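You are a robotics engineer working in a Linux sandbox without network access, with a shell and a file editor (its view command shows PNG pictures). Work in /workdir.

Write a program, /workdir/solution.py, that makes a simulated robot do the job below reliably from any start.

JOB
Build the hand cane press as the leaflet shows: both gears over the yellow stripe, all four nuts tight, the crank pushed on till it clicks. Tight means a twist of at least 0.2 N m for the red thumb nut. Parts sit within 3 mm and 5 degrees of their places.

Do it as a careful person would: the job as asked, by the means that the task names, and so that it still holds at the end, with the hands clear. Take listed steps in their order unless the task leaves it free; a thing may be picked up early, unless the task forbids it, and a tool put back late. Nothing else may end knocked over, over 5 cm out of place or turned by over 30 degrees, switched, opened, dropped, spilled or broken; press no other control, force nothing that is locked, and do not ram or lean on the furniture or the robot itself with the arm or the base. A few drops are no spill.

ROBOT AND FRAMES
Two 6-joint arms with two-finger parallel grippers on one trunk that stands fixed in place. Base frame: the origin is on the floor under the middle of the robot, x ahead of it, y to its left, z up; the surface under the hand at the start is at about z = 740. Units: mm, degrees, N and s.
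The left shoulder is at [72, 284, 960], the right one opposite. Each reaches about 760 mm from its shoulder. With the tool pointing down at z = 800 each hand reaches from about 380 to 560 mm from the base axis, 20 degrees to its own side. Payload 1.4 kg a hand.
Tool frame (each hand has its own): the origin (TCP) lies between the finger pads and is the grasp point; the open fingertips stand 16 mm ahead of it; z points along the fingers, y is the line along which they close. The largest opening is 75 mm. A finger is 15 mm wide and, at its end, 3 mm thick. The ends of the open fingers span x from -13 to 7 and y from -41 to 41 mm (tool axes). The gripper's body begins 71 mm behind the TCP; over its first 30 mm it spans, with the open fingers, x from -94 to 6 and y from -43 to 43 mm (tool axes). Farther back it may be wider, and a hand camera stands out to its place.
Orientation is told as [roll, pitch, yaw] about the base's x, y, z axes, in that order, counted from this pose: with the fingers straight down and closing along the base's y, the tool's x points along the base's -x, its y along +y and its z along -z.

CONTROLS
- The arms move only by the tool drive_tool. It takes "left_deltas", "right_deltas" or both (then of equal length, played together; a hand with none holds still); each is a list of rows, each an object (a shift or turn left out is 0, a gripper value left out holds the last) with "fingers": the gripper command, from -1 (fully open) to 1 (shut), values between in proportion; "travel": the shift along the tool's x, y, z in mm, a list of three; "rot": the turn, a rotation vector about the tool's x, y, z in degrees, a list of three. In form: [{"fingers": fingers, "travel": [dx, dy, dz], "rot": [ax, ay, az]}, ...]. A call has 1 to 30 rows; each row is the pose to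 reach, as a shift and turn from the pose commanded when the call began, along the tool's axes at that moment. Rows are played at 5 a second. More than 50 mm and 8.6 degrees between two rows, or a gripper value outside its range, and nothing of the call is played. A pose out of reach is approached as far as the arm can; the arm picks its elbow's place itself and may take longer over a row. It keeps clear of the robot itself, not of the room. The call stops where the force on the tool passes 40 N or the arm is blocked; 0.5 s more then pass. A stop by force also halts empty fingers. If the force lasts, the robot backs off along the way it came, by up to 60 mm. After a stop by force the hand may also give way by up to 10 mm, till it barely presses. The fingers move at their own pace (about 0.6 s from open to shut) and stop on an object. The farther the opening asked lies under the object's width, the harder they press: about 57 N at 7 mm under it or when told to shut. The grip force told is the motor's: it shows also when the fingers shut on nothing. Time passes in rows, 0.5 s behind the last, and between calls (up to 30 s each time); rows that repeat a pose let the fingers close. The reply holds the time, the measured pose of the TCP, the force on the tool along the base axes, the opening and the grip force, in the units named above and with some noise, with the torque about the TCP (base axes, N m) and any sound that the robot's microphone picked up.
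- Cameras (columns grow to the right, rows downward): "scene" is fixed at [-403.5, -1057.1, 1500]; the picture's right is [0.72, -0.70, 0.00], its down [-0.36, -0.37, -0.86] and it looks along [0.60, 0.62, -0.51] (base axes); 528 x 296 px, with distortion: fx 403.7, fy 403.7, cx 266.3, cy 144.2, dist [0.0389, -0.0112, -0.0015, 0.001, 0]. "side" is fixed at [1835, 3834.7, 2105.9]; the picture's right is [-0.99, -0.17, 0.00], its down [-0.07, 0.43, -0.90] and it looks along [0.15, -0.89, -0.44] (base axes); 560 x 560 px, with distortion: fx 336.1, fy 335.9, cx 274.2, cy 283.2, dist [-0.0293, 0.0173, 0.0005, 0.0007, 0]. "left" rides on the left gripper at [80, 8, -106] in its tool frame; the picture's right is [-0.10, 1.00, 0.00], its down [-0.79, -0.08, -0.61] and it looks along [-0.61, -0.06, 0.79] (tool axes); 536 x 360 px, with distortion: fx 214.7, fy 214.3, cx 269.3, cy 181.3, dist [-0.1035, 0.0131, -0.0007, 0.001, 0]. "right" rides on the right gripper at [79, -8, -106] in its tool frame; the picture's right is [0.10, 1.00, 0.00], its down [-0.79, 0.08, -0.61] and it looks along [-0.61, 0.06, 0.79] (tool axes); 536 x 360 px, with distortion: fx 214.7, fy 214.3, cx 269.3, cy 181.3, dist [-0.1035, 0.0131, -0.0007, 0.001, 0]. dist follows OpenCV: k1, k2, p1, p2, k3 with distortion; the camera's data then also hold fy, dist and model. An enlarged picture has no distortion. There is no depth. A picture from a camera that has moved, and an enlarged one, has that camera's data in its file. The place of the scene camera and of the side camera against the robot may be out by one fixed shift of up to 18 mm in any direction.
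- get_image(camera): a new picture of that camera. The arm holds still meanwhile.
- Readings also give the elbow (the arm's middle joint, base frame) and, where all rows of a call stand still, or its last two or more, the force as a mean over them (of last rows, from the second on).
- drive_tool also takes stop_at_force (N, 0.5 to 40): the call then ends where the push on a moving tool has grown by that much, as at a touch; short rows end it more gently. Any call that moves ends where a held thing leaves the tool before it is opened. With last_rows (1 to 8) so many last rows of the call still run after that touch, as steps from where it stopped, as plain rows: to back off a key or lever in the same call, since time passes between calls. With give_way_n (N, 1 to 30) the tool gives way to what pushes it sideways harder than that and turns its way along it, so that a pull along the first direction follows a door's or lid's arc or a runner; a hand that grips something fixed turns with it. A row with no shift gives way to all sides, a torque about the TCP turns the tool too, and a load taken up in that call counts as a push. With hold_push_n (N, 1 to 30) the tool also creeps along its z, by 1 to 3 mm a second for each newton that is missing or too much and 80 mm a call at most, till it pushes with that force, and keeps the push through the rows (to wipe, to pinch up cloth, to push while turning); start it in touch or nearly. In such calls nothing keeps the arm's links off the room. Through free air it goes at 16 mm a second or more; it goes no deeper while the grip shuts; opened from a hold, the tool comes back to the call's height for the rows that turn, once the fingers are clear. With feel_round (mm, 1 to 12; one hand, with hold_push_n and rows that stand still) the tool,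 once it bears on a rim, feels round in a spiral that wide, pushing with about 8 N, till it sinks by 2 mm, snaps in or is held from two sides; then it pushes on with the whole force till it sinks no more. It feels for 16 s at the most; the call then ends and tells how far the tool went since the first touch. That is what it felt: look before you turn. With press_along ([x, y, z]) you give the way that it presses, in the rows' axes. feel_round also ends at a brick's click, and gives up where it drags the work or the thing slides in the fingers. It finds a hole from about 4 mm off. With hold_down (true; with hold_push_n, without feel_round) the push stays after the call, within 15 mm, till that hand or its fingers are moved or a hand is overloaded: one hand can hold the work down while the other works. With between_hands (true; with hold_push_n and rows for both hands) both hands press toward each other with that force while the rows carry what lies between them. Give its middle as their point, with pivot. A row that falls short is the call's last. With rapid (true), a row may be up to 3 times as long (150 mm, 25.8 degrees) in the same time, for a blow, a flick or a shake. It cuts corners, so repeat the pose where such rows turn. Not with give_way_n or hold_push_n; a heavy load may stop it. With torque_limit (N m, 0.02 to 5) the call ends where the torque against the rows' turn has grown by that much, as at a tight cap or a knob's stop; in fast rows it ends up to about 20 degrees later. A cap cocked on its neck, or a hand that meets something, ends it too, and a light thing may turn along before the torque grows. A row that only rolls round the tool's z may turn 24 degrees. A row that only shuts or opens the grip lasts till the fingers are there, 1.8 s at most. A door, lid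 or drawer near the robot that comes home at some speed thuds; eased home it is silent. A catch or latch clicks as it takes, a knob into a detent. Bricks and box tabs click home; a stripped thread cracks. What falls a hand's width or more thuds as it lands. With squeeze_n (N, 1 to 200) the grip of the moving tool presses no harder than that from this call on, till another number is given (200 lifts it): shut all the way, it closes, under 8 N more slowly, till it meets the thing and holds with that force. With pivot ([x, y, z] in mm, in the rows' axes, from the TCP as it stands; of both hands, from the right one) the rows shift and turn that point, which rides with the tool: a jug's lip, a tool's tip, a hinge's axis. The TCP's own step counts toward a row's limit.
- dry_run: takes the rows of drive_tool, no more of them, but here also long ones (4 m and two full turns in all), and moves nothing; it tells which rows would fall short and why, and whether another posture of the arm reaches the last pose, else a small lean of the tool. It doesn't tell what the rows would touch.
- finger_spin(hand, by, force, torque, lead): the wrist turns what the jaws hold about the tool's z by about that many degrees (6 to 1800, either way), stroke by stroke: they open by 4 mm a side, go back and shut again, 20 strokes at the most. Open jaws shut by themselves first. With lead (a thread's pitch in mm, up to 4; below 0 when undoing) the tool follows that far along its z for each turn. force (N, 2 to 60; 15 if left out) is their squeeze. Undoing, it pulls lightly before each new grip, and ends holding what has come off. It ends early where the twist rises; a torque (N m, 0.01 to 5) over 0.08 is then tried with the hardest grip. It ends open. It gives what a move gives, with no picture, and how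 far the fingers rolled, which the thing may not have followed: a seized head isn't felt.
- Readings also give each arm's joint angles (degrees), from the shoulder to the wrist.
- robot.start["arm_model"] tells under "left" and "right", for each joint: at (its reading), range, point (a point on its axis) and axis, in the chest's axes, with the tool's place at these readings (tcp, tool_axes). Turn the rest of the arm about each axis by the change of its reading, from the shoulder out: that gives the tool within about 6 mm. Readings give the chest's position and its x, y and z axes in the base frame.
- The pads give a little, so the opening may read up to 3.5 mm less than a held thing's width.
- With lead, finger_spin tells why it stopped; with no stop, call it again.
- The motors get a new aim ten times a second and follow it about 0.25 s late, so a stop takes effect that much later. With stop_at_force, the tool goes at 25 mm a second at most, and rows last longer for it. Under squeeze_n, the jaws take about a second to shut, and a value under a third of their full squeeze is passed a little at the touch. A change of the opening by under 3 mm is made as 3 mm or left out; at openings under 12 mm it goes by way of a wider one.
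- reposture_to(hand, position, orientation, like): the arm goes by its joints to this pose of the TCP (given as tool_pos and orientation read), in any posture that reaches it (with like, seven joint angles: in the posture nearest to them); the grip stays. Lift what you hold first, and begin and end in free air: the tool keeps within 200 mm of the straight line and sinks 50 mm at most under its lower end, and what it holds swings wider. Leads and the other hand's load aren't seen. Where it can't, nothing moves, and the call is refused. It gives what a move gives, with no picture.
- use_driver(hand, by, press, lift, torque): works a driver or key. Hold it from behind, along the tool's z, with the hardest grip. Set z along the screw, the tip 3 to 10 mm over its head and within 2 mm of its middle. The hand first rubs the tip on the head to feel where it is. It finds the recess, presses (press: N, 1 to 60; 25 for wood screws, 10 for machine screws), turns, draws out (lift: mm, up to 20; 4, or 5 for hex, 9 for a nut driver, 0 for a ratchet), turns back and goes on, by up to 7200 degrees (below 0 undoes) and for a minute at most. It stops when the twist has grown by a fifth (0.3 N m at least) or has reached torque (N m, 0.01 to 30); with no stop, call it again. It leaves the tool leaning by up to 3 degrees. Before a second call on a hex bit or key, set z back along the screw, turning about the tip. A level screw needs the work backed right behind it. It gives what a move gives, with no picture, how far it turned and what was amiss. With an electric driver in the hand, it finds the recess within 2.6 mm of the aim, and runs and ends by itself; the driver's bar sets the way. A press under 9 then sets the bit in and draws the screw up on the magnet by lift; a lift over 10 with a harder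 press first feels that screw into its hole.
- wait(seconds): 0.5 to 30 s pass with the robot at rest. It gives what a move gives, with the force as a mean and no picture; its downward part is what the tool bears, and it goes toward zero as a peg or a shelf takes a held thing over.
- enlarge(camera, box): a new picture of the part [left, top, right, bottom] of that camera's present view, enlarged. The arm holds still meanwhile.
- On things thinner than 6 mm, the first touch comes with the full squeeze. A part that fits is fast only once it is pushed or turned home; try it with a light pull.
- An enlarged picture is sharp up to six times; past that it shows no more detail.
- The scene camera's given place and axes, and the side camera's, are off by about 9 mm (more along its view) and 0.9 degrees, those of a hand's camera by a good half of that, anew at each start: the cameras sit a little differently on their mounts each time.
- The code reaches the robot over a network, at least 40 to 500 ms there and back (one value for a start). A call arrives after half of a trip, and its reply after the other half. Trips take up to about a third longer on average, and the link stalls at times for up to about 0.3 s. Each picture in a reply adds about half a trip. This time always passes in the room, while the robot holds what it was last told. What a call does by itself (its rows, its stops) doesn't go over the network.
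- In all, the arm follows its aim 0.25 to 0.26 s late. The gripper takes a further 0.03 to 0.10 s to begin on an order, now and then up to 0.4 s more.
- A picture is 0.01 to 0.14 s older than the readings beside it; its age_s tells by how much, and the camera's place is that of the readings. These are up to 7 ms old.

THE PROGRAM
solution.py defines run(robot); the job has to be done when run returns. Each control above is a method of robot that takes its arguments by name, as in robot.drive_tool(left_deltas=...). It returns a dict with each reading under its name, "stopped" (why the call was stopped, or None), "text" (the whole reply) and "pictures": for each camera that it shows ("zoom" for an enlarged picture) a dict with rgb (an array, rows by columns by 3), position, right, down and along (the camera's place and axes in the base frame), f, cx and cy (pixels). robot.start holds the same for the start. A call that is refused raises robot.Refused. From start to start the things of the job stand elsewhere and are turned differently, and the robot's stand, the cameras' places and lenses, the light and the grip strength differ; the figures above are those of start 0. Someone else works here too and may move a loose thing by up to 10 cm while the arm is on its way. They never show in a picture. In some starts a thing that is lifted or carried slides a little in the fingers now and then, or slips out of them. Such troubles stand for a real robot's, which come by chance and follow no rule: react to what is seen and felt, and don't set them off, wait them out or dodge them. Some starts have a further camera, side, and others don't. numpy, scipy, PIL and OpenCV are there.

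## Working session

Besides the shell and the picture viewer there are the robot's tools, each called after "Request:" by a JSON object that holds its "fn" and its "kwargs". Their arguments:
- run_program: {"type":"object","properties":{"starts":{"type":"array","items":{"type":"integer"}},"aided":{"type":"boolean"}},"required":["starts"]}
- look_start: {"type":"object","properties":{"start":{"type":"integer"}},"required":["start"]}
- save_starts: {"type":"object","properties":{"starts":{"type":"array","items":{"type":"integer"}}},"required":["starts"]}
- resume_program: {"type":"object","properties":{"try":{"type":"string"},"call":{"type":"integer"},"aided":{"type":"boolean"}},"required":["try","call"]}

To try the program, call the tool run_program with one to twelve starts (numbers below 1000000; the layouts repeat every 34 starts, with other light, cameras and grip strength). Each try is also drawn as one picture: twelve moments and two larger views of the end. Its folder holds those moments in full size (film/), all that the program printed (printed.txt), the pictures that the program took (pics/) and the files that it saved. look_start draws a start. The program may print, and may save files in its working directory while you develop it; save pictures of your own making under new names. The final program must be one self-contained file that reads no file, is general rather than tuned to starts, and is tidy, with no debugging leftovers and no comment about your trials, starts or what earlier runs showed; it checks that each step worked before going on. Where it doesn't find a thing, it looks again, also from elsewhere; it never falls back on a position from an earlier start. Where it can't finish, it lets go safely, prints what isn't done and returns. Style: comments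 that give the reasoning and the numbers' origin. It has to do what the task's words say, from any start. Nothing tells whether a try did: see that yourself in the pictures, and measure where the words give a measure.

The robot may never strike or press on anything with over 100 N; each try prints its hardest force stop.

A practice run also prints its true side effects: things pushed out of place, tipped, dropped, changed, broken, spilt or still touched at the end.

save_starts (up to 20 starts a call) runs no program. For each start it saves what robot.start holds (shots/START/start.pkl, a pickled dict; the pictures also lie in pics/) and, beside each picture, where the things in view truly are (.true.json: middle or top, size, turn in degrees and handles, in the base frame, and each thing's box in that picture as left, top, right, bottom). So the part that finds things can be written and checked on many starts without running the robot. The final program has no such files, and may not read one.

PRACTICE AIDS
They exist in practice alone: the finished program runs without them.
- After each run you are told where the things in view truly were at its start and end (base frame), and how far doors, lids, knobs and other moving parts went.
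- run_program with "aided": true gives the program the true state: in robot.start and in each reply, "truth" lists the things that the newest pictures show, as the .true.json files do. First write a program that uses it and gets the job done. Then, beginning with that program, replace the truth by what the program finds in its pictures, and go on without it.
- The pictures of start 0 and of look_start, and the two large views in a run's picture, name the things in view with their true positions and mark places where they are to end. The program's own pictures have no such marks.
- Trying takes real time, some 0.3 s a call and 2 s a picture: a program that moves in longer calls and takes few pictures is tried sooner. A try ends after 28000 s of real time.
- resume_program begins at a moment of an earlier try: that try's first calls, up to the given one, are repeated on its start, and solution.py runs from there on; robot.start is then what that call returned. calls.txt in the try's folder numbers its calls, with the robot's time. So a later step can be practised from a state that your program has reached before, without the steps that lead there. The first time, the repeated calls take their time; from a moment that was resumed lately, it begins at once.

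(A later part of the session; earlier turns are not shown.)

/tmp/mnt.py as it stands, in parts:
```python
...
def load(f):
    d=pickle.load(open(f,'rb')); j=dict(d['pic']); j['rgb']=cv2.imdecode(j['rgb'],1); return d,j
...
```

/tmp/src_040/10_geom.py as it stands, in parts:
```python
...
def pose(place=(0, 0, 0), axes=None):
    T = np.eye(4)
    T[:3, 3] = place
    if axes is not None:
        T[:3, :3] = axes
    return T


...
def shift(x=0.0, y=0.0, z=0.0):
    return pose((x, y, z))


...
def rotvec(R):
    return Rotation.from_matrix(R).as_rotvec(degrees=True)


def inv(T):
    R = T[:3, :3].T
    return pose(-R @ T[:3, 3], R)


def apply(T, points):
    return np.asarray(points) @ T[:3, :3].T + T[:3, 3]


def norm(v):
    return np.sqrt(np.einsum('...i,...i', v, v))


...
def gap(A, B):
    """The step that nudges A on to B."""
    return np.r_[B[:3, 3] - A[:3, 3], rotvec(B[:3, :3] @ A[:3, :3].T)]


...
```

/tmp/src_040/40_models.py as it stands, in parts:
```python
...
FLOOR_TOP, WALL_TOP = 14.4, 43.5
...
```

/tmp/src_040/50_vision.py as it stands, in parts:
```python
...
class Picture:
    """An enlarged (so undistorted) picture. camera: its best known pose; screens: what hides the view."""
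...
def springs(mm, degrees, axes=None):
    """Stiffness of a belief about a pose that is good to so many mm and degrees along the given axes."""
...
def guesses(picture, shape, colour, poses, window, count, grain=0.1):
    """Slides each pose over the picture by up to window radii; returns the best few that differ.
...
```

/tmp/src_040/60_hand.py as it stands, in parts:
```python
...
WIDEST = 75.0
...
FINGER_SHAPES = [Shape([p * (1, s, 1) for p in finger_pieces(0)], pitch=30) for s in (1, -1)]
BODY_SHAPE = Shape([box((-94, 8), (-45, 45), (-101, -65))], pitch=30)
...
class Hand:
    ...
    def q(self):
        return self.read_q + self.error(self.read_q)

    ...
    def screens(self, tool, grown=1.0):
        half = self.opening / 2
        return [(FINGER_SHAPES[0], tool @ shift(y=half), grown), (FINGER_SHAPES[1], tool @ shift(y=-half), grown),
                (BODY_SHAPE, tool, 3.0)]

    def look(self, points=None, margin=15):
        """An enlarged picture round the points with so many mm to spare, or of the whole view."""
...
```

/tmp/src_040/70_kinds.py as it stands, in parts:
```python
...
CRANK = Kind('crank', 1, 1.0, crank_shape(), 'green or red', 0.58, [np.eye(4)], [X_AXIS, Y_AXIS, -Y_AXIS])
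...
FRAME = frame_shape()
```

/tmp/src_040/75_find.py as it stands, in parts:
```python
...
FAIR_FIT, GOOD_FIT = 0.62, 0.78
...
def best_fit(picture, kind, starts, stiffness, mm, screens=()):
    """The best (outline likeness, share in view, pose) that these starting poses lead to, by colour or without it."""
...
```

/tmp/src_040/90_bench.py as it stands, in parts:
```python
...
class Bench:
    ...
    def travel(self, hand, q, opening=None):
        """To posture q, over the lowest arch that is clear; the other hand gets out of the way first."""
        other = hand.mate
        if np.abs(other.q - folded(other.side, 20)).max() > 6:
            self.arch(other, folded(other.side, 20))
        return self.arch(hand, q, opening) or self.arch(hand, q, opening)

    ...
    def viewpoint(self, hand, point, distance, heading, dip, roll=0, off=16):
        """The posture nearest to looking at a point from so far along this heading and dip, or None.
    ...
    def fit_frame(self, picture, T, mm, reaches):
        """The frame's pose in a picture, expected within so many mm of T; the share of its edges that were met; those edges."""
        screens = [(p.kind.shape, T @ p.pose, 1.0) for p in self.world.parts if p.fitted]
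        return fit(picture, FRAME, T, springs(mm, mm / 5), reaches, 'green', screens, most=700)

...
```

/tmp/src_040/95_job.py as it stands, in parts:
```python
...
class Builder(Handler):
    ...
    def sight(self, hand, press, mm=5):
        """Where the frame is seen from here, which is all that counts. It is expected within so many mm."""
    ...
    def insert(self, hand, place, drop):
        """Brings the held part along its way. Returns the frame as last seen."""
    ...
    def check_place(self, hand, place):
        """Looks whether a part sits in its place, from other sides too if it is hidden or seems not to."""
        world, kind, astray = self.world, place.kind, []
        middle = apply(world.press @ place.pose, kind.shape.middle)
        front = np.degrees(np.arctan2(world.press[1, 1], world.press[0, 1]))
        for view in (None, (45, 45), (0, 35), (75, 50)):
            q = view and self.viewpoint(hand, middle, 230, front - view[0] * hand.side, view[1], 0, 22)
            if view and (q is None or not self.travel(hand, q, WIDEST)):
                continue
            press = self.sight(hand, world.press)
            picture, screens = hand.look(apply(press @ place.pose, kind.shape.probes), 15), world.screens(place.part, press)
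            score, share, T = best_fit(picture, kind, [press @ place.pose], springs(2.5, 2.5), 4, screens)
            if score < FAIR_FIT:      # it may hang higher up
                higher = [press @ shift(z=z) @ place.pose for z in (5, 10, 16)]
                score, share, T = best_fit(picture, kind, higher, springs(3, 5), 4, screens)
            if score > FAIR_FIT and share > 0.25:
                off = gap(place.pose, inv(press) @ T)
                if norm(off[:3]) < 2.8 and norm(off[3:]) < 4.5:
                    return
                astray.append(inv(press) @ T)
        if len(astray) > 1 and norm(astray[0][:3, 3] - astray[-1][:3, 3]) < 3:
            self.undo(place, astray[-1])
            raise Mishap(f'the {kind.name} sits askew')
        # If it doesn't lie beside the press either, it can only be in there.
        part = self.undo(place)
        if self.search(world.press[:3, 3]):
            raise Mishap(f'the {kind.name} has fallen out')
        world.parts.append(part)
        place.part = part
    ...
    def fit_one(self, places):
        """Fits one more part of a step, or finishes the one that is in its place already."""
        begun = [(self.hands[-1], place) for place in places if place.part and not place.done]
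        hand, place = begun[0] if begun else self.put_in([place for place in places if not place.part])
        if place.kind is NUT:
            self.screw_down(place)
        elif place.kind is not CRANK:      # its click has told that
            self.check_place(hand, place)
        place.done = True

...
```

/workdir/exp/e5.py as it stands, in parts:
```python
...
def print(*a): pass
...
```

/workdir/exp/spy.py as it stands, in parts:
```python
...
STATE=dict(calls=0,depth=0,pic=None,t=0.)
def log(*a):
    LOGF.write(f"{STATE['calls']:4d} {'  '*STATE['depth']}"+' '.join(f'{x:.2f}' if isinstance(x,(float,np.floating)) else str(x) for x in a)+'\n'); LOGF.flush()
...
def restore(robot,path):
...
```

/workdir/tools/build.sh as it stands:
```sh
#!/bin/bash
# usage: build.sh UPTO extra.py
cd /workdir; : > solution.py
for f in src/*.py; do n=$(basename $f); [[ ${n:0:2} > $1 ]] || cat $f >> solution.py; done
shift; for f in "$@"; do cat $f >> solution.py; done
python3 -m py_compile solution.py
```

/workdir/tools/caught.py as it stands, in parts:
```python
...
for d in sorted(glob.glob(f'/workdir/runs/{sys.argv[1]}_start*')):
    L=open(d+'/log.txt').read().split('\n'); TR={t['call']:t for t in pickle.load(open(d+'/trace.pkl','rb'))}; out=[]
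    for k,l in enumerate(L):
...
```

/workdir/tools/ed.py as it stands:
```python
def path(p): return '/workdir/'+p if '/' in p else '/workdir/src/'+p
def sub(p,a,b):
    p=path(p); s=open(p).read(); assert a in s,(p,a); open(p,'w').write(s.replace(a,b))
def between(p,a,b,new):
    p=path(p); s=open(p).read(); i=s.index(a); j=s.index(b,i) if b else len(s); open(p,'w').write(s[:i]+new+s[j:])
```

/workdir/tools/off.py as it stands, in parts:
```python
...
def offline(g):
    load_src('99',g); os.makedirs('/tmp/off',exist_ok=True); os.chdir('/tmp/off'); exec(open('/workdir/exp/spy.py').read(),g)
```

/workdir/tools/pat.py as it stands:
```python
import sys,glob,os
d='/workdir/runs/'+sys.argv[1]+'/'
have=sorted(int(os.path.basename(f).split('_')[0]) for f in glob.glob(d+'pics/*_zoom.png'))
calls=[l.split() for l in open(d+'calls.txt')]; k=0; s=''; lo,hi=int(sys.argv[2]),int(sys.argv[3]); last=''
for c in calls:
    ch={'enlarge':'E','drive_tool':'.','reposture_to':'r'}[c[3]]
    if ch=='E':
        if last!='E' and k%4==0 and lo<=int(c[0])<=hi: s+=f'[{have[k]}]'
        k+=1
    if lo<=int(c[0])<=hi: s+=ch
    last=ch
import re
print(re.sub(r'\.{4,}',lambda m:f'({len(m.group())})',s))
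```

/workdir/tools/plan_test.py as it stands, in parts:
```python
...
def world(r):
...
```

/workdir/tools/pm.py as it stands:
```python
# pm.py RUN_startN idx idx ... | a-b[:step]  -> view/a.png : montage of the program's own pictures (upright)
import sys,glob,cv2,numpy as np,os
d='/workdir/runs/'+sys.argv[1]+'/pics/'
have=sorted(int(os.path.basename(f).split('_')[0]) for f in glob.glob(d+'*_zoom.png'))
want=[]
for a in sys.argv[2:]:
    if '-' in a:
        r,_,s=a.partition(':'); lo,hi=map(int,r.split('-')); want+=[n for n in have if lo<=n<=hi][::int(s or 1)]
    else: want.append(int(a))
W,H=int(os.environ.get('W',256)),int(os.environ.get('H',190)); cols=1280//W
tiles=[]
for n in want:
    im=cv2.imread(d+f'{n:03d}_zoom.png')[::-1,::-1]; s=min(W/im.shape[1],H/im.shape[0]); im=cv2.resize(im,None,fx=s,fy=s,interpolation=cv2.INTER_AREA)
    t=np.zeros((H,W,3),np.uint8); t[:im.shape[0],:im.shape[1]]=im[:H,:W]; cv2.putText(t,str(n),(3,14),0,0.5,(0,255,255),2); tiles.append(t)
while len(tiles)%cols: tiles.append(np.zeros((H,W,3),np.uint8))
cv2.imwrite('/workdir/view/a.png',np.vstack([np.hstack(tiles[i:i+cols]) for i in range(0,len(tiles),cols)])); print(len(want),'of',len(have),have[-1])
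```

```bash
cd /workdir; python3 tools/pat.py 040_start117 0 99999; echo; python3 tools/pat.py 040_start122 0 99999
```

```text
rr.[4]EE..EEE..EE..EE..EE.E.[32]E.E.E.E..[44]E.E.E.E.[54]E.E.E.E.[63]E.E..E.E.[75]E.E.E..EE(5)E.E(6)E..[107]E(26)E.E..E.[146]E..EE(6)E.[161]EE.EE(13)[181]EE..EE(8)[196]EE(12)EE.[215]EE(4)E.EE.EE..EE(14)EE(6)EE(9)EE..EE(4)E.EE.[285]EE(13)EE.[304]EE(4)rrE.E.[317]EE(6)E.EE.EE(14)EE.EE..E(4)[361]E.EE.EE(12)EE..EE.E.E(6)E(4)[403]E.EE.EE(11)EE(9)EE..EE(4)E.[446]EE.EE(12)[463]EE.EE(4)[473]E.EE.EE(15)EE.EE..E(7)rr.rrE.EE.EE(6)EE(9)EE.EE..EE(4)E.[557]EE.EE(8)[570]EE..EE(4)[581]E.EE.EE(9)EE..EE(4)E.EE.[613]EE(9)EE.[627]EE(4)E.EE.EE(10)EE.EE(4)E.[662]EE.EE(13)[681]EE.EE...[689]EE(5)EE(16)[715]EE(18)EE(5)[743]EE(5)EE(5)[758]EE..rr..EE(8)[776]EE...rr..EE(6)rr..[798]EE...rr..EE(4)rr(14)[830]EE(4)E.EE.EE(12)EE.EE(5)EE(5)EE(14)EE(16)EE(4)EE(4)EE(4)EE(5)EE(5)EE(5)EE(5)EE(5)EE..rr..EE...rr(7)E(4)E.EE.EE(16)EE.EE...EE(6)EE(15)EE(19)EE(14)EE...rr..EE(7)EE(5)EE..rr..EE...rr(13)E(4)E.EE.EE(13)EE.EE(5)EE(4)EE(14)EE(17)EE(16)EE(4)EE(4)EE...rr..EE...rr(10)E(4)[1278]E.EE..EE(9)EE..E(6)[1307]E.EE..EE(8)EE..EE(8)EE(10)EE(6)EE(7)EE..EE(6)EE..EE(6)EE(6)EE..EE(6)EE(6)EE.EE(7)EE(8)EE(10)EE(8)EE(9)E.[1477]E(6)E(4)E.E(6)[1498]E(7)E.EE..[1512]EE(21)

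rr.[4]EE..EE..[15]E.E.E.E.[25]E..E.E.E.[36]E.E.E.E.[46]E.E.E..E.[58]E.E.E.E..[69]EE(5)E.E(6)[89]EE(6)E.E(6)[109]E..E(19)E.E..[141]E.E..EE(6)[156]E.EE.EE(10)EE(8)EE(10)EE.EE(4)E.EE.[214]EE(14)EE...[236]EE(7)EE.[250]EE(7)EE.[262]EE(5)E.EE.EE(13)EE.EE..EE(4)E.EE.[311]EE..EE..[319]EE(13)EE.[338]EE..E(4)E.[350]EE.EE..[357]EE(10)EE(10)[383]EE.EE.[389]EE(4)E.EE.EE..EE(14)EE.EE.EE(5)E.[437]EE.EE(13)[456]EE.EE.[462]E(4)E.EE.[472]EE(5)EE(10)[492]EE.EE(4)[502]E.EE.EE(9)EE.E(4)[526]E.EE.EE(10)EE..EE(4)E.EE.[560]EE..EE(10)[576]EE..E(4)E.[588]EE.EE(10)[603]EE.E(5)E.[615]EE.EE(12)[632]EE.EE...[640]EE(4)EE(14)[663]EE(16)EE(4)[689]EE..rr..EE(7)[706]EE(5)EE..rr..[722]EE...rr(17)E(4)E.[753]EE.EE(7)[766]EE..EE(6)[778]EE(13)EE.[797]EE...EE(5)[809]EE(16)EE(20)[850]EE(9)EE(5)[869]EE...rr..EE(4)rr(8)[894]E(4)E.EE.[905]EE(11)EE.[921]EE...EE(6)[934]EE(16)EE(9)[964]EE(6)EE(6)[981]EE(6)EE(5)[996]EE(4)rr..EE(4)rr(15)[1030]EE(4)rr..EE(8)[1050]EE...rr..EE...rr(10)[1077]E(5)E.EE.[1088]EE..EE(13)[1107]EE.EE...[1115]EE(6)EE(14)[1140]EE(16)EE(16)[1177]EE(4)EE(5)[1190]EE(5)EE(6)[1205]EE(5)EE..rr..[1220]EE(7)EE...rr..[1239]EE(7)EE...rr..[1257]EE...rr(7)E(5)E.[1280]EE..EE(9)[1295]EE..E(4)E..[1307]E(6)E(5)E.EE..EE..EE..EE(21)
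```

```bash
cd /workdir; W=256 H=190 python3 tools/pm.py 040_start117 1300-1530:2
```

```text
28 of 374 1513
```

View /workdir/view/a.png

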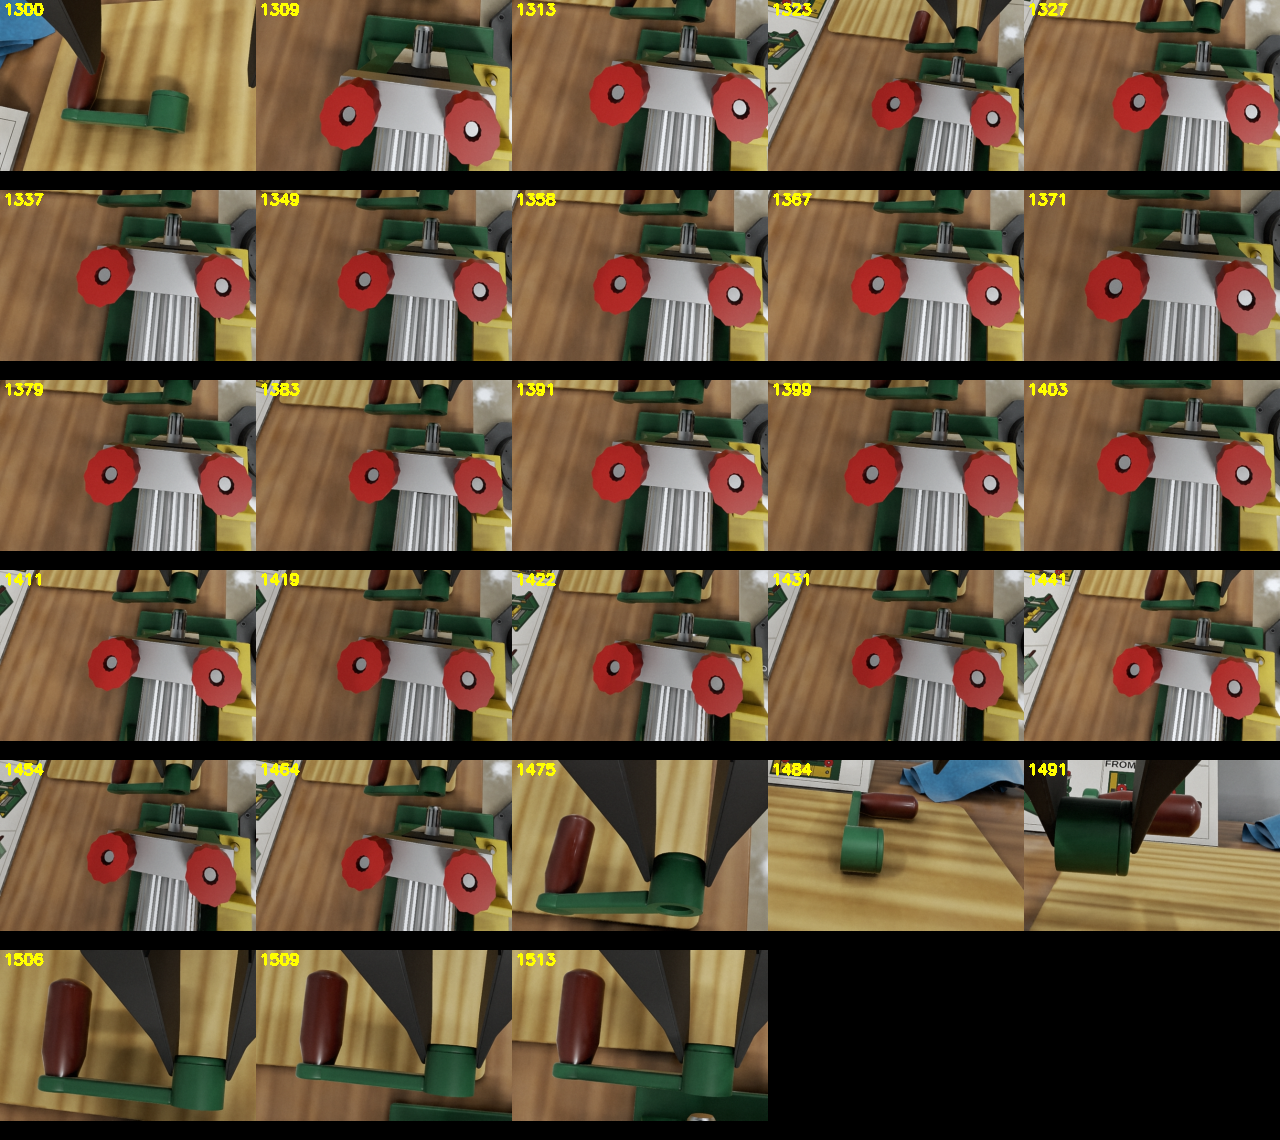

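View /workdir/runs/040_start117/film.png

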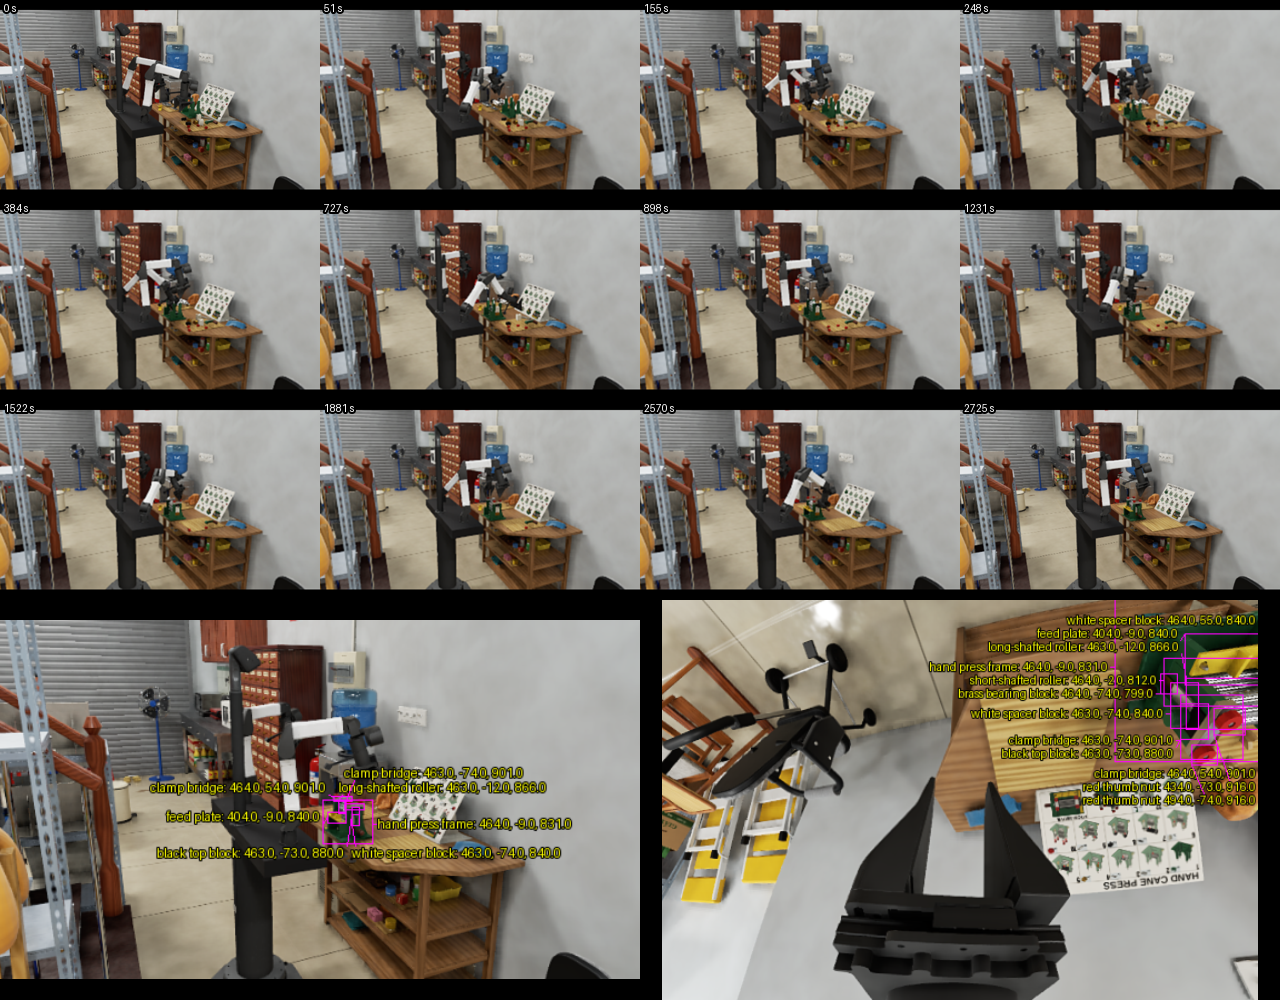

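```bash
cd /workdir; python3 - <<'E'
import cv2,glob,numpy as np
t=[]
for r in ('040_start117','040_start122'):
    f=sorted(glob.glob(f'runs/{r}/film/*.png'))[-1]; im=cv2.imread(f); print(im.shape)
    t.append(cv2.resize(im,(640,int(640*im.shape[0]/im.shape[1]))))
    g=cv2.imread(f'runs/{r}/film.png'); t.append(g[600:,640:])
h=max(x.shape[0] for x in t); t=[np.vstack([x,np.zeros((h-x.shape[0],640,3),np.uint8)]) for x in t]
cv2.imwrite('view/a.png',np.vstack([np.hstack(t[:2]),np.hstack(t[2:])]))
E
```

```text
(400, 640, 3)
(400, 640, 3)
```

View /workdir/view/a.png

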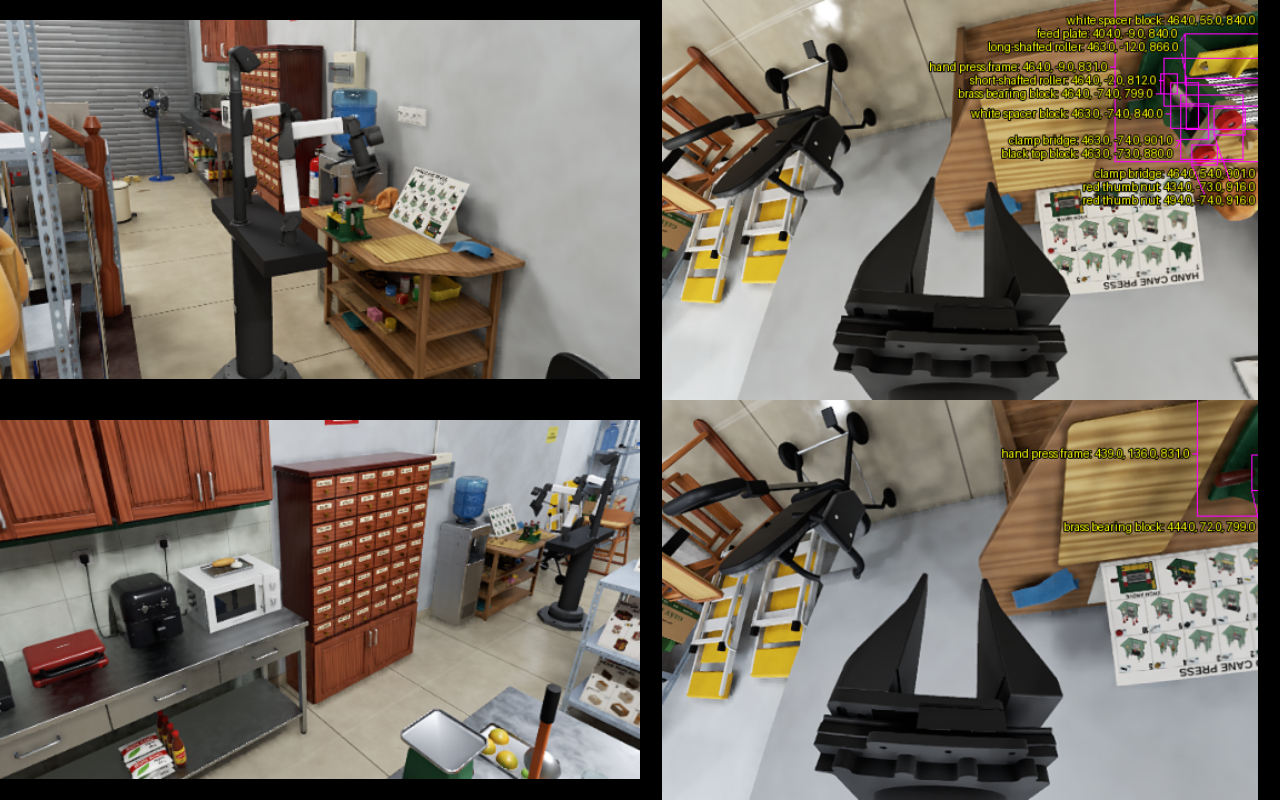

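```bash
cd /workdir; grep -n "CRANK" src/*.py | cut -c1-200; grep -n -A22 "^def guesses" src/50_vision.py; cat tools/fake.py | head -60
```

```text
src/70_kinds.py:58:CRANK = Kind('crank', 1, 1.0, crank_shape(), 'green or red', 0.58, [np.eye(4)], [X_AXIS, Y_AXIS, -Y_AXIS])
src/70_kinds.py:60:SOUGHT = {kind: kind.count + (kind is SHORT) for kind in (FEED, CRANK, NUT, BRASS, SHORT, PAN, STRAINER, WHITE, BRIDGE, BLACK)}
src/80_grips.py:101:give_grips(CRANK, *[pinches((x, 0, 0), rot('x', a) @ Y_AXIS, -X_AXIS, 25, range(-120, 121, 15), [back], x / 3 - 5)
src/80_grips.py:140:            [Place(CRANK, (86, 0, WALL_TOP + 83), [(45, 0, 40), (45, 0, 0), (23, 0, 0)], [2], spin=a)
src/85_plan.py:131:        if kind is CRANK:    # it is pushed on by its hub; the farther the wrist is off the shaft's line, the more it bends
src/95_job.py:142:        return hand.part.kind not in (NUT, CRANK) or self.caught(hand, way)
src/95_job.py:170:        short = {NUT: shift(z=LOOSE_NUT - 1), CRANK: shift(x=9), STRAINER: shift(z=2)}.get(kind, shift(z=drop))
src/95_job.py:213:        if kind is CRANK:
src/95_job.py:223:        if kind is CRANK:
src/95_job.py:373:        elif place.kind is not CRANK:      # its click has told that
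192:def guesses(picture, shape, colour, poses, window, count, grain=0.1):
193-    """Slides each pose over the picture by up to window radii; returns the best few that differ.
194-
195-    The score adds edges met and the part's colour inside its outline, less that colour just outside.
196-    """
197-    middles = poses[:, :3, :3] @ shape.middle + poses[:, :3, 3]
198-    radius = shape.radius * picture.f / max(np.median(picture.project(middles)[1]), 60)
199-    scale = min(1.0, 1.25 ** -round(np.log(grain * radius) / np.log(1.25)))      # in steps, so that the maps are shared
200-    half = int(np.ceil(window * radius * scale))
201-    tint = picture.shrunk(picture.colour(colour), scale)
202-    maps = np.concatenate([picture.ridges(scale), tint[None]])
203-    maps = np.pad((maps * 255).astype(np.uint8), ((0, 0), (2 * half + 1,) * 2, (2 * half + 1,) * 2), constant_values=40)
204-    windows = np.lib.stride_tricks.sliding_window_view(maps, (2 * half + 1,) * 2, axis=(1, 2))
205-
206-    def project(points):
207-        return (picture.project(points @ poses[:, :3, :3].transpose(0, 2, 1) + poses[:, None, :3, 3])[0] + 0.5) * scale - 0.5
208-
209-    def mean(layer, u, counted=None):
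210-        x, y = [np.clip(np.round(u[..., k]).astype(int) + half + 1, 0, windows.shape[2 - k] - 1) for k in (0, 1)]
211-        counted = np.ones(x.shape, bool) if counted is None else counted
212-        total = (windows[layer, y, x] * counted[..., None, None]).sum(1, dtype=np.uint16)
213-        return total / (255.0 * np.maximum(counted.sum(1), 1))[:, None, None]
214-
# logic smoke test with a perfect robot and stubbed vision
import sys; sys.path.insert(0,'/workdir/tools')
from off import *
offline(globals())
def look2(s,*a,**k):
    p=_look(s,*a,**k); p.fits={}; p.n=0; return p
Hand.look=look2
import types
def fit(picture,shape,T,*a,**k): return T,0.8,types.SimpleNamespace(count=400)
right_way_round=lambda p,T,s: T
_c=Builder.caught
Builder.caught=lambda s,h,w: _c(s,h,w) or np.random.rand()<.7
def likeness(*a,**k): return 0.8,1.0
outline_likeness=likeness
def best_fit(p,k,starts,*a,**kk): return 0.9,1.0,starts[0].copy()
Hand.touches=lambda *a: True
def guesses(picture,shape,colour,poses,*a,**k): return [poses[0].copy()]
class Fake:
    start=None; Refused=KeyError; turned=0
    def __init__(s): s.T={}; s.open={'left':75.,'right':75.}; s.t=0; s.rows=0
    def reply(s,stopped=None,text=''):
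        r=dict(stopped=stopped,text=text,time=s.t)
        for n,T in s.T.items():
            r.update({n+'_tool_pos':T[:3,3],n+'_orientation':Rotation.from_matrix(T[:3,:3]@TOOL_DOWN).as_euler('xyz',degrees=True),n+'_opening':s.open[n],n+'_contact_force':np.zeros(3),n+'_ft_torque':np.array([0,0,.5*(np.random.rand()<.3)]),n+'_finger_force':0.,n+'_joint angles':np.zeros(7)})
        return r
    def drive_tool(s,**k):
        stopped=None
        for h in JOB[0].hands.values():
            rows=k.get(h.name+'_deltas')
            if not rows: continue
            assert len(rows)<=30; last=np.eye(4); m=3 if k.get('rapid') else 1
            for r in rows:
                D=pose(r.get('travel',(0,0,0)),from_rotvec(r.get('rot',(0,0,0)))); g=gap(last,D); assert norm(g[:3])<50*m and norm(g[3:])<8.6*m,g; last=D
                if 'fingers' in r: s.open[h.name]=(1-r['fingers'])*37.5 or WIDTH[0]
            s.T[h.name]=h.command@last; s.t+=len(rows)*.2+.5
            if k.get('torque_limit'):
                s.turned+=1
                if s.turned%16 in(14,15,0): stopped='torque'
        return s.reply(stopped,'heard: click' if np.random.rand()<0.3 and STATE.get('where')=='push_on' else '')
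    def enlarge(s,camera,box):
        h=[h for h in JOB[0].hands.values() if h.name==camera][0]; C=s.T[camera]@h.told_mount; r=s.reply()
        r['pictures']={'zoom':dict(rgb=np.zeros((36,54,3),np.uint8),position=C[:3,3],right=C[:3,0],down=C[:3,1],along=C[:3,2],f=10,cx=27,cy=18)}; return r
    def wait(s,seconds): return s.reply()
    def reposture_to(s,**k): return s.reply()
WIDTH=[25.]
_sq=World.pick_costs
def pc(s,side,part,*a,**k):
    c=_sq(s,side,part,*a,**k); return c
_g=Hand.grip
def g(s,o,*a,**k):
    f=sys._getframe(1).f_locals
    if o==0 and 'kind' in f and 'i' in f: WIDTH[0]=float(f['kind'].widths[f['i']])
    elif o==0: WIDTH[0]=25.
    _g(s,o,*a,**k)
Hand.grip=g
F=Fake(); robot=Spy(F)
job=restore(robot,sys.argv[1] if len(sys.argv)>1 else '/workdir/runs/015_start2/ck/near.pkl')
for h in job.hands.values(): F.T[h.name]=h.read_pose()
for p in job.world.parts:
    if p.kind is BRIDGE and len(sys.argv)<2: p.pose=pose((666,p.pose[1,3],755),rot('z',90))
```

```bash
cd /workdir; python3 - <<'E'
import glob,cv2,numpy as np,re
t=[]
for d in sorted(glob.glob('runs/03[0-6]_*'))+sorted(glob.glob('runs/02[7-9]_*')):
    try: L=open(d+'/log.txt').read()
    except: continue
    m=re.findall(r'put_in -> \(right,crank',L)
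    if not m: continue
    k=L.rfind('view_frame right 60 45 0')
    if k<0: continue
    n=re.findall(r'(\d+)\s+fit \[.frame',L[k:])
    if not n: continue
    f=d+f'/ov/{int(n[0]):04d}.jpg'; im=cv2.imread(f)
    if im is None: continue
    im=im[::-1,::-1]; s=min(256/im.shape[1],200/im.shape[0]); im=cv2.resize(im,None,fx=s,fy=s,interpolation=cv2.INTER_AREA)
    x=np.zeros((200,256,3),np.uint8); x[:im.shape[0],:im.shape[1]]=im[:200,:256]; cv2.putText(x,d[5:],(3,14),0,.45,(0,255,255),1); t.append(x); print(f,end=' ')
t=t[:15]
while len(t)%5: t.append(np.zeros((200,256,3),np.uint8))
cv2.imwrite('view/a.png',np.vstack([np.hstack(t[i:i+5]) for i in range(0,len(t),5)]))
E
sed -n 136,143p src/80_grips.py; cat tools/off.py
```

```text
runs/030_start34/ov/1255.jpg runs/030_start54/ov/1202.jpg runs/030_start56/ov/1134.jpg runs/030_start57/ov/1237.jpg runs/030_start58/ov/1571.jpg runs/030_start59/ov/1191.jpg runs/030_start60/ov/1182.jpg runs/030_start61/ov/1167.jpg runs/030_start62/ov/1171.jpg runs/030_start63/ov/1206.jpg runs/029_start35/ov/1381.jpg runs/029_start36/ov/1207.jpg runs/029_start37/ov/1277.jpg runs/029_start38/ov/1518.jpg runs/029_start39/ov/1829.jpg runs/029_start43/ov/1251.jpg runs/029_start44/ov/1347.jpg runs/029_start46/ov/1019.jpg runs/029_start55/ov/1163.jpg             [from_above(BRIDGE, (x, 0, POST_TOP + 7.5), (STUD_TOP + 5,), 3) for x in sides],
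            [from_above(NUT, (x, y, POST_TOP + 22), (STUD_TOP + 4,)) for y in (STUD_Y, -STUD_Y) for x in sides],
            [Place(FEED, (0, PIN_Y, PIER_TOP + 12.5), [(0, -35, 110), (0, -35, 30), (0, -2, 23)], [2], 3)],
            # The roller turns, so one of these will do for the crank; best with its arm hanging down.
            [Place(CRANK, (86, 0, WALL_TOP + 83), [(45, 0, 40), (45, 0, 0), (23, 0, 0)], [2], spin=a)
             for a in range(-90, 121, 30)]]


# offline: load sources + spy's restore
import sys; sys.path.insert(0,'/workdir/tools')
from dev import *
def offline(g):
    load_src('99',g); os.makedirs('/tmp/off',exist_ok=True); os.chdir('/tmp/off'); exec(open('/workdir/exp/spy.py').read(),g)
```

View /workdir/view/a.png

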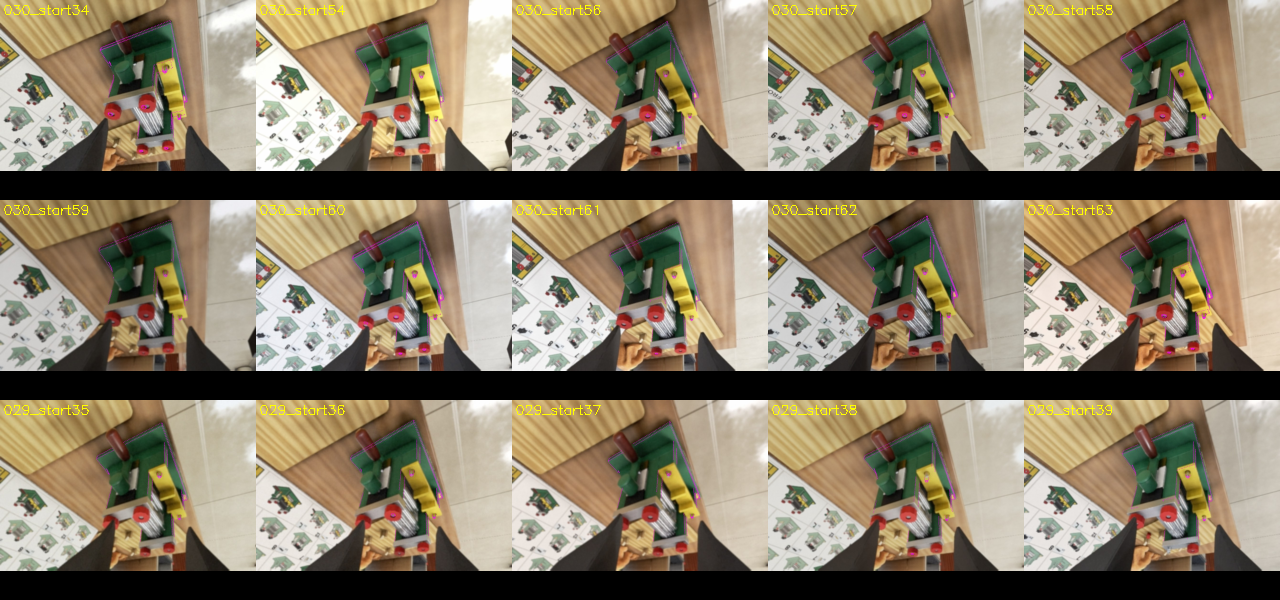

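```bash
cd /workdir; sed -n 104,135p src/80_grips.py; cat > /tmp/ck.py <<'E'
import sys; sys.path.insert(0,'/workdir/tools')
from off import *
offline(globals())
STATE['quiet']=True
import re
for f in "030_start34/ov/1255 030_start54/ov/1202 030_start56/ov/1134 030_start57/ov/1237 030_start58/ov/1571 030_start59/ov/1191 030_start60/ov/1182 030_start61/ov/1167 030_start62/ov/1171 030_start63/ov/1206 029_start35/ov/1381 029_start36/ov/1207 029_start37/ov/1277 029_start38/ov/1518".split():
    d='/workdir/runs/'+f.split('/')[0]
    job=restore(None,d+'/ck/s10_0.pkl')
    s=pickle.load(open('/workdir/runs/'+f+'.pkl','rb'))
    p=dict(s['pic']); p['rgb']=cv2.imdecode(p['rgb'],1); h=s['opening']/2; tool=s['tool']
    P=Picture(p,s['camera'],[(FINGER_SHAPES[0], tool @ shift(y=h), 1), (FINGER_SHAPES[1], tool @ shift(y=-h), 1),(BODY_SHAPE, tool, 3.0)],job.hands[s['side']].gains); P.fits={}; P.n=0
    T=guesses(P,FRAME,'green',job.world.press[None],0.4,1,0.04)[0]
    press,sc,_=job.fit_frame(P,job.fit_frame(P,T,30,(24,16,10))[0],30,(6,4))
    crank=[q for q in job.world.parts if q.kind is CRANK][0]
    hang=shift(86,0,WALL_TOP+83)
    scr=job.world.screens(crank,press)
    score,share,T=best_fit(P,CRANK,[press@hang],springs(2.5,2.5),4,scr)
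    print(f,round(sc,2),round(score,2),round(share,2),gap(hang,inv(press)@T).round(1),rotvec(crank.pose[:3,:3]).round())
E
python3 /tmp/ck.py
```

```text
           *[pinches((36, 0, -73), a, -X_AXIS, 20, range(-135, 136, 15), (5, 8), 4) for a in (Y_AXIS, UP)])


class Place:
    """Where a part belongs, in press axes. way: the offsets from there along which it comes in, the farthest
    first; the hand looks and corrects at those listed in stations. drop: how far it may slide down by itself.
    lean: by how many degrees it is tipped about x at each offset, and spin: by how many for good."""

    def __init__(self, kind, where, way, stations, drop=0.0, lean=(), spin=0):
        self.kind, self.pose, self.stations, self.drop = kind, pose(where, rot('x', spin)), stations, drop
        self.way = [pose(np.add(where, offset), rot('x', spin + a))
                    for offset, a in itertools.zip_longest(way, lean, fillvalue=0)]
        self.part, self.done = None, False
        self.turns = 0.0      # how far a nut has been screwed on here


def from_above(kind, where, mouths, drop=0.0):
    """mouths: the heights of its underside at which to look; it starts clear of the studs."""
    foot = where[2] + kind.lowest(np.eye(3))
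    return Place(kind, where, [(0, 0, z - foot) for z in (STUD_TOP + 22, *mouths)], range(1, len(mouths) + 1), drop)


def leaflet():
    """The leaflet's steps in their order, each a list of places. The heights stack up from the parts' sizes."""
    sides, mouth = (CHEEK_X, -CHEEK_X), POST_TOP + 6
    return [[Place(PAN, (0, 0, FLOOR_TOP + 13.6), [(0, -85, 156), (0, 0, 152), (0, 0, 75), (0, 0, 14)], [1, 2], 3, (12, 12))],
            [from_above(STRAINER, (0, 0, FLOOR_TOP + 14), (mouth + 4, FLOOR_TOP + 35, FLOOR_TOP + 8), 3)],
            [from_above(BRASS, (x, 0, WALL_TOP + 15), (mouth,), 60) for x in sides],
            [from_above(SHORT, (0, 0, WALL_TOP + 29.5), (mouth, WALL_TOP + 32), 3)],
            [from_above(WHITE, (x, 0, WALL_TOP + 56), (mouth,), 30) for x in sides],
            [from_above(LONG, (0, 0, WALL_TOP + 83), (mouth, WALL_TOP + 86), 3)],
            [from_above(BLACK, (x, 0, WALL_TOP + 96), (mouth,), 22) for x in sides],
030_start34/ov/1255 0.55 0.76 1.0 [-1.5 -2.4 -0.5  5.6  0.2 -0.8] [60.  0.  0.]
030_start54/ov/1202 0.61 0.75 1.0 [-3.7 -0.7  1.   2.  -1.  -0.5] [90.  0.  0.]
030_start56/ov/1134 0.69 0.76 1.0 [-3.9 -0.3  0.6  3.8 -1.4 -0.7] [90.  0.  0.]
030_start57/ov/1237 0.71 0.67 0.98 [-1.8 -1.4  0.3 -0.8  1.5  1.9] [0. 0. 0.]
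030_start58/ov/1571 0.68 0.77 1.0 [-3.8 -0.1  0.4  1.6 -1.3 -0.9] [90.  0.  0.]
030_start59/ov/1191 0.59 0.71 1.0 [-4.2  0.9  1.1  1.8 -1.5 -0.6] [90.  0.  0.]
030_start60/ov/1182 0.67 0.76 1.0 [-3.8 -0.1  0.2  1.5 -1.3 -0.3] [90.  0.  0.]
030_start61/ov/1167 0.64 0.76 1.0 [-4.1 -0.2  0.7  0.4 -1.5 -0.4] [60.  0.  0.]
030_start62/ov/1171 0.74 0.8 1.0 [-4.1  0.1  0.6 -0.9 -0.7 -0.5] [0. 0. 0.]
030_start63/ov/1206 0.7 0.79 1.0 [-3.9  0.   0.9 -2.3 -0.9 -0.4] [0. 0. 0.]
029_start35/ov/1381 0.62 0.73 1.0 [-4.2 -0.1  1.2 -2.4 -2.  -0.7] [0. 0. 0.]
029_start36/ov/1207 0.63 0.74 1.0 [-3.6 -0.3  0.1  1.2 -1.3 -0.5] [90.  0.  0.]
029_start37/ov/1277 0.61 0.74 1.0 [-5.1  1.6  3.5 -1.5 -2.9 -0.1] [0. 0. 0.]
029_start38/ov/1518 0.55 0.75 0.97 [ 0.5 -3.7 -3.4  3.9  0.5 -0.7] [90.  0.  0.]
```

```bash
cd /workdir; python3 - <<'E'
import sys; sys.path.insert(0,'tools')
from ed import *
sub('95_job.py','''        if kind is CRANK:
            hand.retreat = [hand.tool @ shift(z=-50)]
''','''        if kind is CRANK:      # its weight swings it down
            part.pose, hand.retreat = shift(*place.pose[:3, 3]), [hand.tool @ shift(z=-50)]
''')
between('95_job.py','''        world, kind, astray = self.world, place.kind, []
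''','''        if len(astray) > 1''','''        world, kind, seat, astray = self.world, place.kind, place.part.pose, []
        middle = apply(world.press @ seat, kind.shape.middle)
        front = np.degrees(np.arctan2(world.press[1, 1], world.press[0, 1]))
        for view in (None, (45, 45), (0, 35), (75, 50)):
            q = view and self.viewpoint(hand, middle, 230, front - view[0] * hand.side, view[1], 0, 22)
            if view and (q is None or not self.travel(hand, q, WIDEST)):
                continue
            press = self.sight(hand, world.press)
            picture, screens = hand.look(apply(press @ seat, kind.shape.probes), 15), world.screens(place.part, press)
            score, share, T = best_fit(picture, kind, [press @ seat], springs(2.5, 2.5), 4, screens)
            if score < FAIR_FIT:      # it may hang higher up
                higher = [press @ shift(z=z) @ seat for z in (5, 10, 16)]
                score, share, T = best_fit(picture, kind, higher, springs(3, 5), 4, screens)
            if score > FAIR_FIT and share > 0.25:
                off = gap(seat, inv(press) @ T)
                # The crank has clicked home and may still swing, so it only has to be there.
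                if kind is CRANK or norm(off[:3]) < 2.8 and norm(off[3:]) < 4.5:
                    return
                astray.append(inv(press) @ T)
''')
sub('95_job.py','''        elif place.kind is not CRANK:      # its click has told that
            self.check_place''','''        else:
            self.check_place''')
E
grep -n "def shift" -A3 src/10_geom.py; diff /tmp/src_040/95_job.py src/95_job.py; grep -n "\.pose = \|\.pose, " src/*.py | grep -v "self.pose" | cut -c1-170; python3 tools/fake.py | tail -3
```

```text
34:def shift(x=0.0, y=0.0, z=0.0):
35-    return pose((x, y, z))
36-
37-
223,224c223,224
<         if kind is CRANK:
<             hand.retreat = [hand.tool @ shift(z=-50)]
---
>         if kind is CRANK:      # its weight swings it down
>             part.pose, hand.retreat = shift(*place.pose[:3, 3]), [hand.tool @ shift(z=-50)]
241,242c241,242
<         world, kind, astray = self.world, place.kind, []
<         middle = apply(world.press @ place.pose, kind.shape.middle)
---
>         world, kind, seat, astray = self.world, place.kind, place.part.pose, []
>         middle = apply(world.press @ seat, kind.shape.middle)
249,250c249,250
<             picture, screens = hand.look(apply(press @ place.pose, kind.shape.probes), 15), world.screens(place.part, press)
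<             score, share, T = best_fit(picture, kind, [press @ place.pose], springs(2.5, 2.5), 4, screens)
---
>             picture, screens = hand.look(apply(press @ seat, kind.shape.probes), 15), world.screens(place.part, press)
>             score, share, T = best_fit(picture, kind, [press @ seat], springs(2.5, 2.5), 4, screens)
252c252
<                 higher = [press @ shift(z=z) @ place.pose for z in (5, 10, 16)]
---
>                 higher = [press @ shift(z=z) @ seat for z in (5, 10, 16)]
255,256c255,257
<                 off = gap(place.pose, inv(press) @ T)
<                 if norm(off[:3]) < 2.8 and norm(off[3:]) < 4.5:
---
>                 off = gap(seat, inv(press) @ T)
>                 # The crank has clicked home and may still swing, so it only has to be there.
>                 if kind is CRANK or norm(off[:3]) < 2.8 and norm(off[3:]) < 4.5:
373c374
<         elif place.kind is not CRANK:      # its click has told that
---
>         else:
src/75_find.py:148:        points = apply(inv(large.pose) @ small.pose, small.kind.shape.skin[::5])
src/90_bench.py:119:        screens = [(p.kind.shape, T @ p.pose, 1.0) for p in self.world.parts if p.fitted]
src/90_bench.py:200:            part.pose = shift(z=-world.hovering(part.kind, part.pose)) @ part.pose
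src/92_handle.py:27:            return thorough and outline_likeness(picture, kind, part.pose, screens)[1] < 0.4
src/92_handle.py:31:        part.pose = shift(z=-part.rise) @ T
src/92_handle.py:40:            picture = hand.look(np.vstack([apply(p.pose, p.kind.shape.probes) for p in near]), 15)
src/92_handle.py:43:        if self.relocate(hand.look(apply(part.pose, part.kind.shape.probes), 24), part, True):
src/92_handle.py:146:        part.pose = shift(z=-self.world.hovering(part.kind, hand.tool @ hand.held)) @ hand.tool @ hand.held
src/92_handle.py:156:                hand.part.pose = hand.tool @ hand.held
src/92_handle.py:211:                        and lane.distance(apply(inv(bench) @ p.pose, p.kind.shape.corners)).min() < 0]
src/95_job.py:185:                if kind in BLOCKS and gap(press @ place.pose, hand.tool @ hand.held)[2] < place.drop + 3:
src/95_job.py:222:        part.fitted, part.pose, place.part = True, place.pose, part
src/95_job.py:224:            part.pose, hand.retreat = shift(*place.pose[:3, 3]), [hand.tool @ shift(z=-50)]
src/95_job.py:236:            part.fitted, part.pose = False, self.world.press @ T
src/95_job.py:241:        world, kind, seat, astray = self.world, place.kind, place.part.pose, []
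0 0 195 95 5 | 1 0 242 143 6 | 2 0 296 210 9 | 2 1 347 270 11 | 3 0 402 329 13 | 4 0 439 370 15 | 4 1 477 413 16 | 5 0 544 486 20 | 6 0 571 517 20 | 6 1 600 550 21 | 7 0 634 587 21 | 7 1 665 622 21 | 8 0 801 810 23 | 8 1 947 1004 25 | 8 2 1068 1189 26 | 8 3 1208 1379 29 | 9 0 1233 1409 30 | 10 0 1275 1458 33 | []
RSS 382.34
```

```bash
cd /workdir; tools/build.sh 99; rm -rf /tmp/src_041; cp -r src /tmp/src_041; cp solution.py /tmp/solution_041.py; tail -12 solution.py
```

```text
                self.arch(hand, folded(hand.side, 20))


def run(robot):
    builder = Builder(robot)
    try:
        builder.build()
    except (Unfinished, Mishap, robot.Refused) as trouble:
        print(f'Stopped, as {trouble}. Not done: {", ".join(builder.left_to_do())}.')
    builder.stand_clear()
    if builder.doubts:
        print(f'Put in, but not clearly seen in place: {", ".join(builder.doubts)}.')
```

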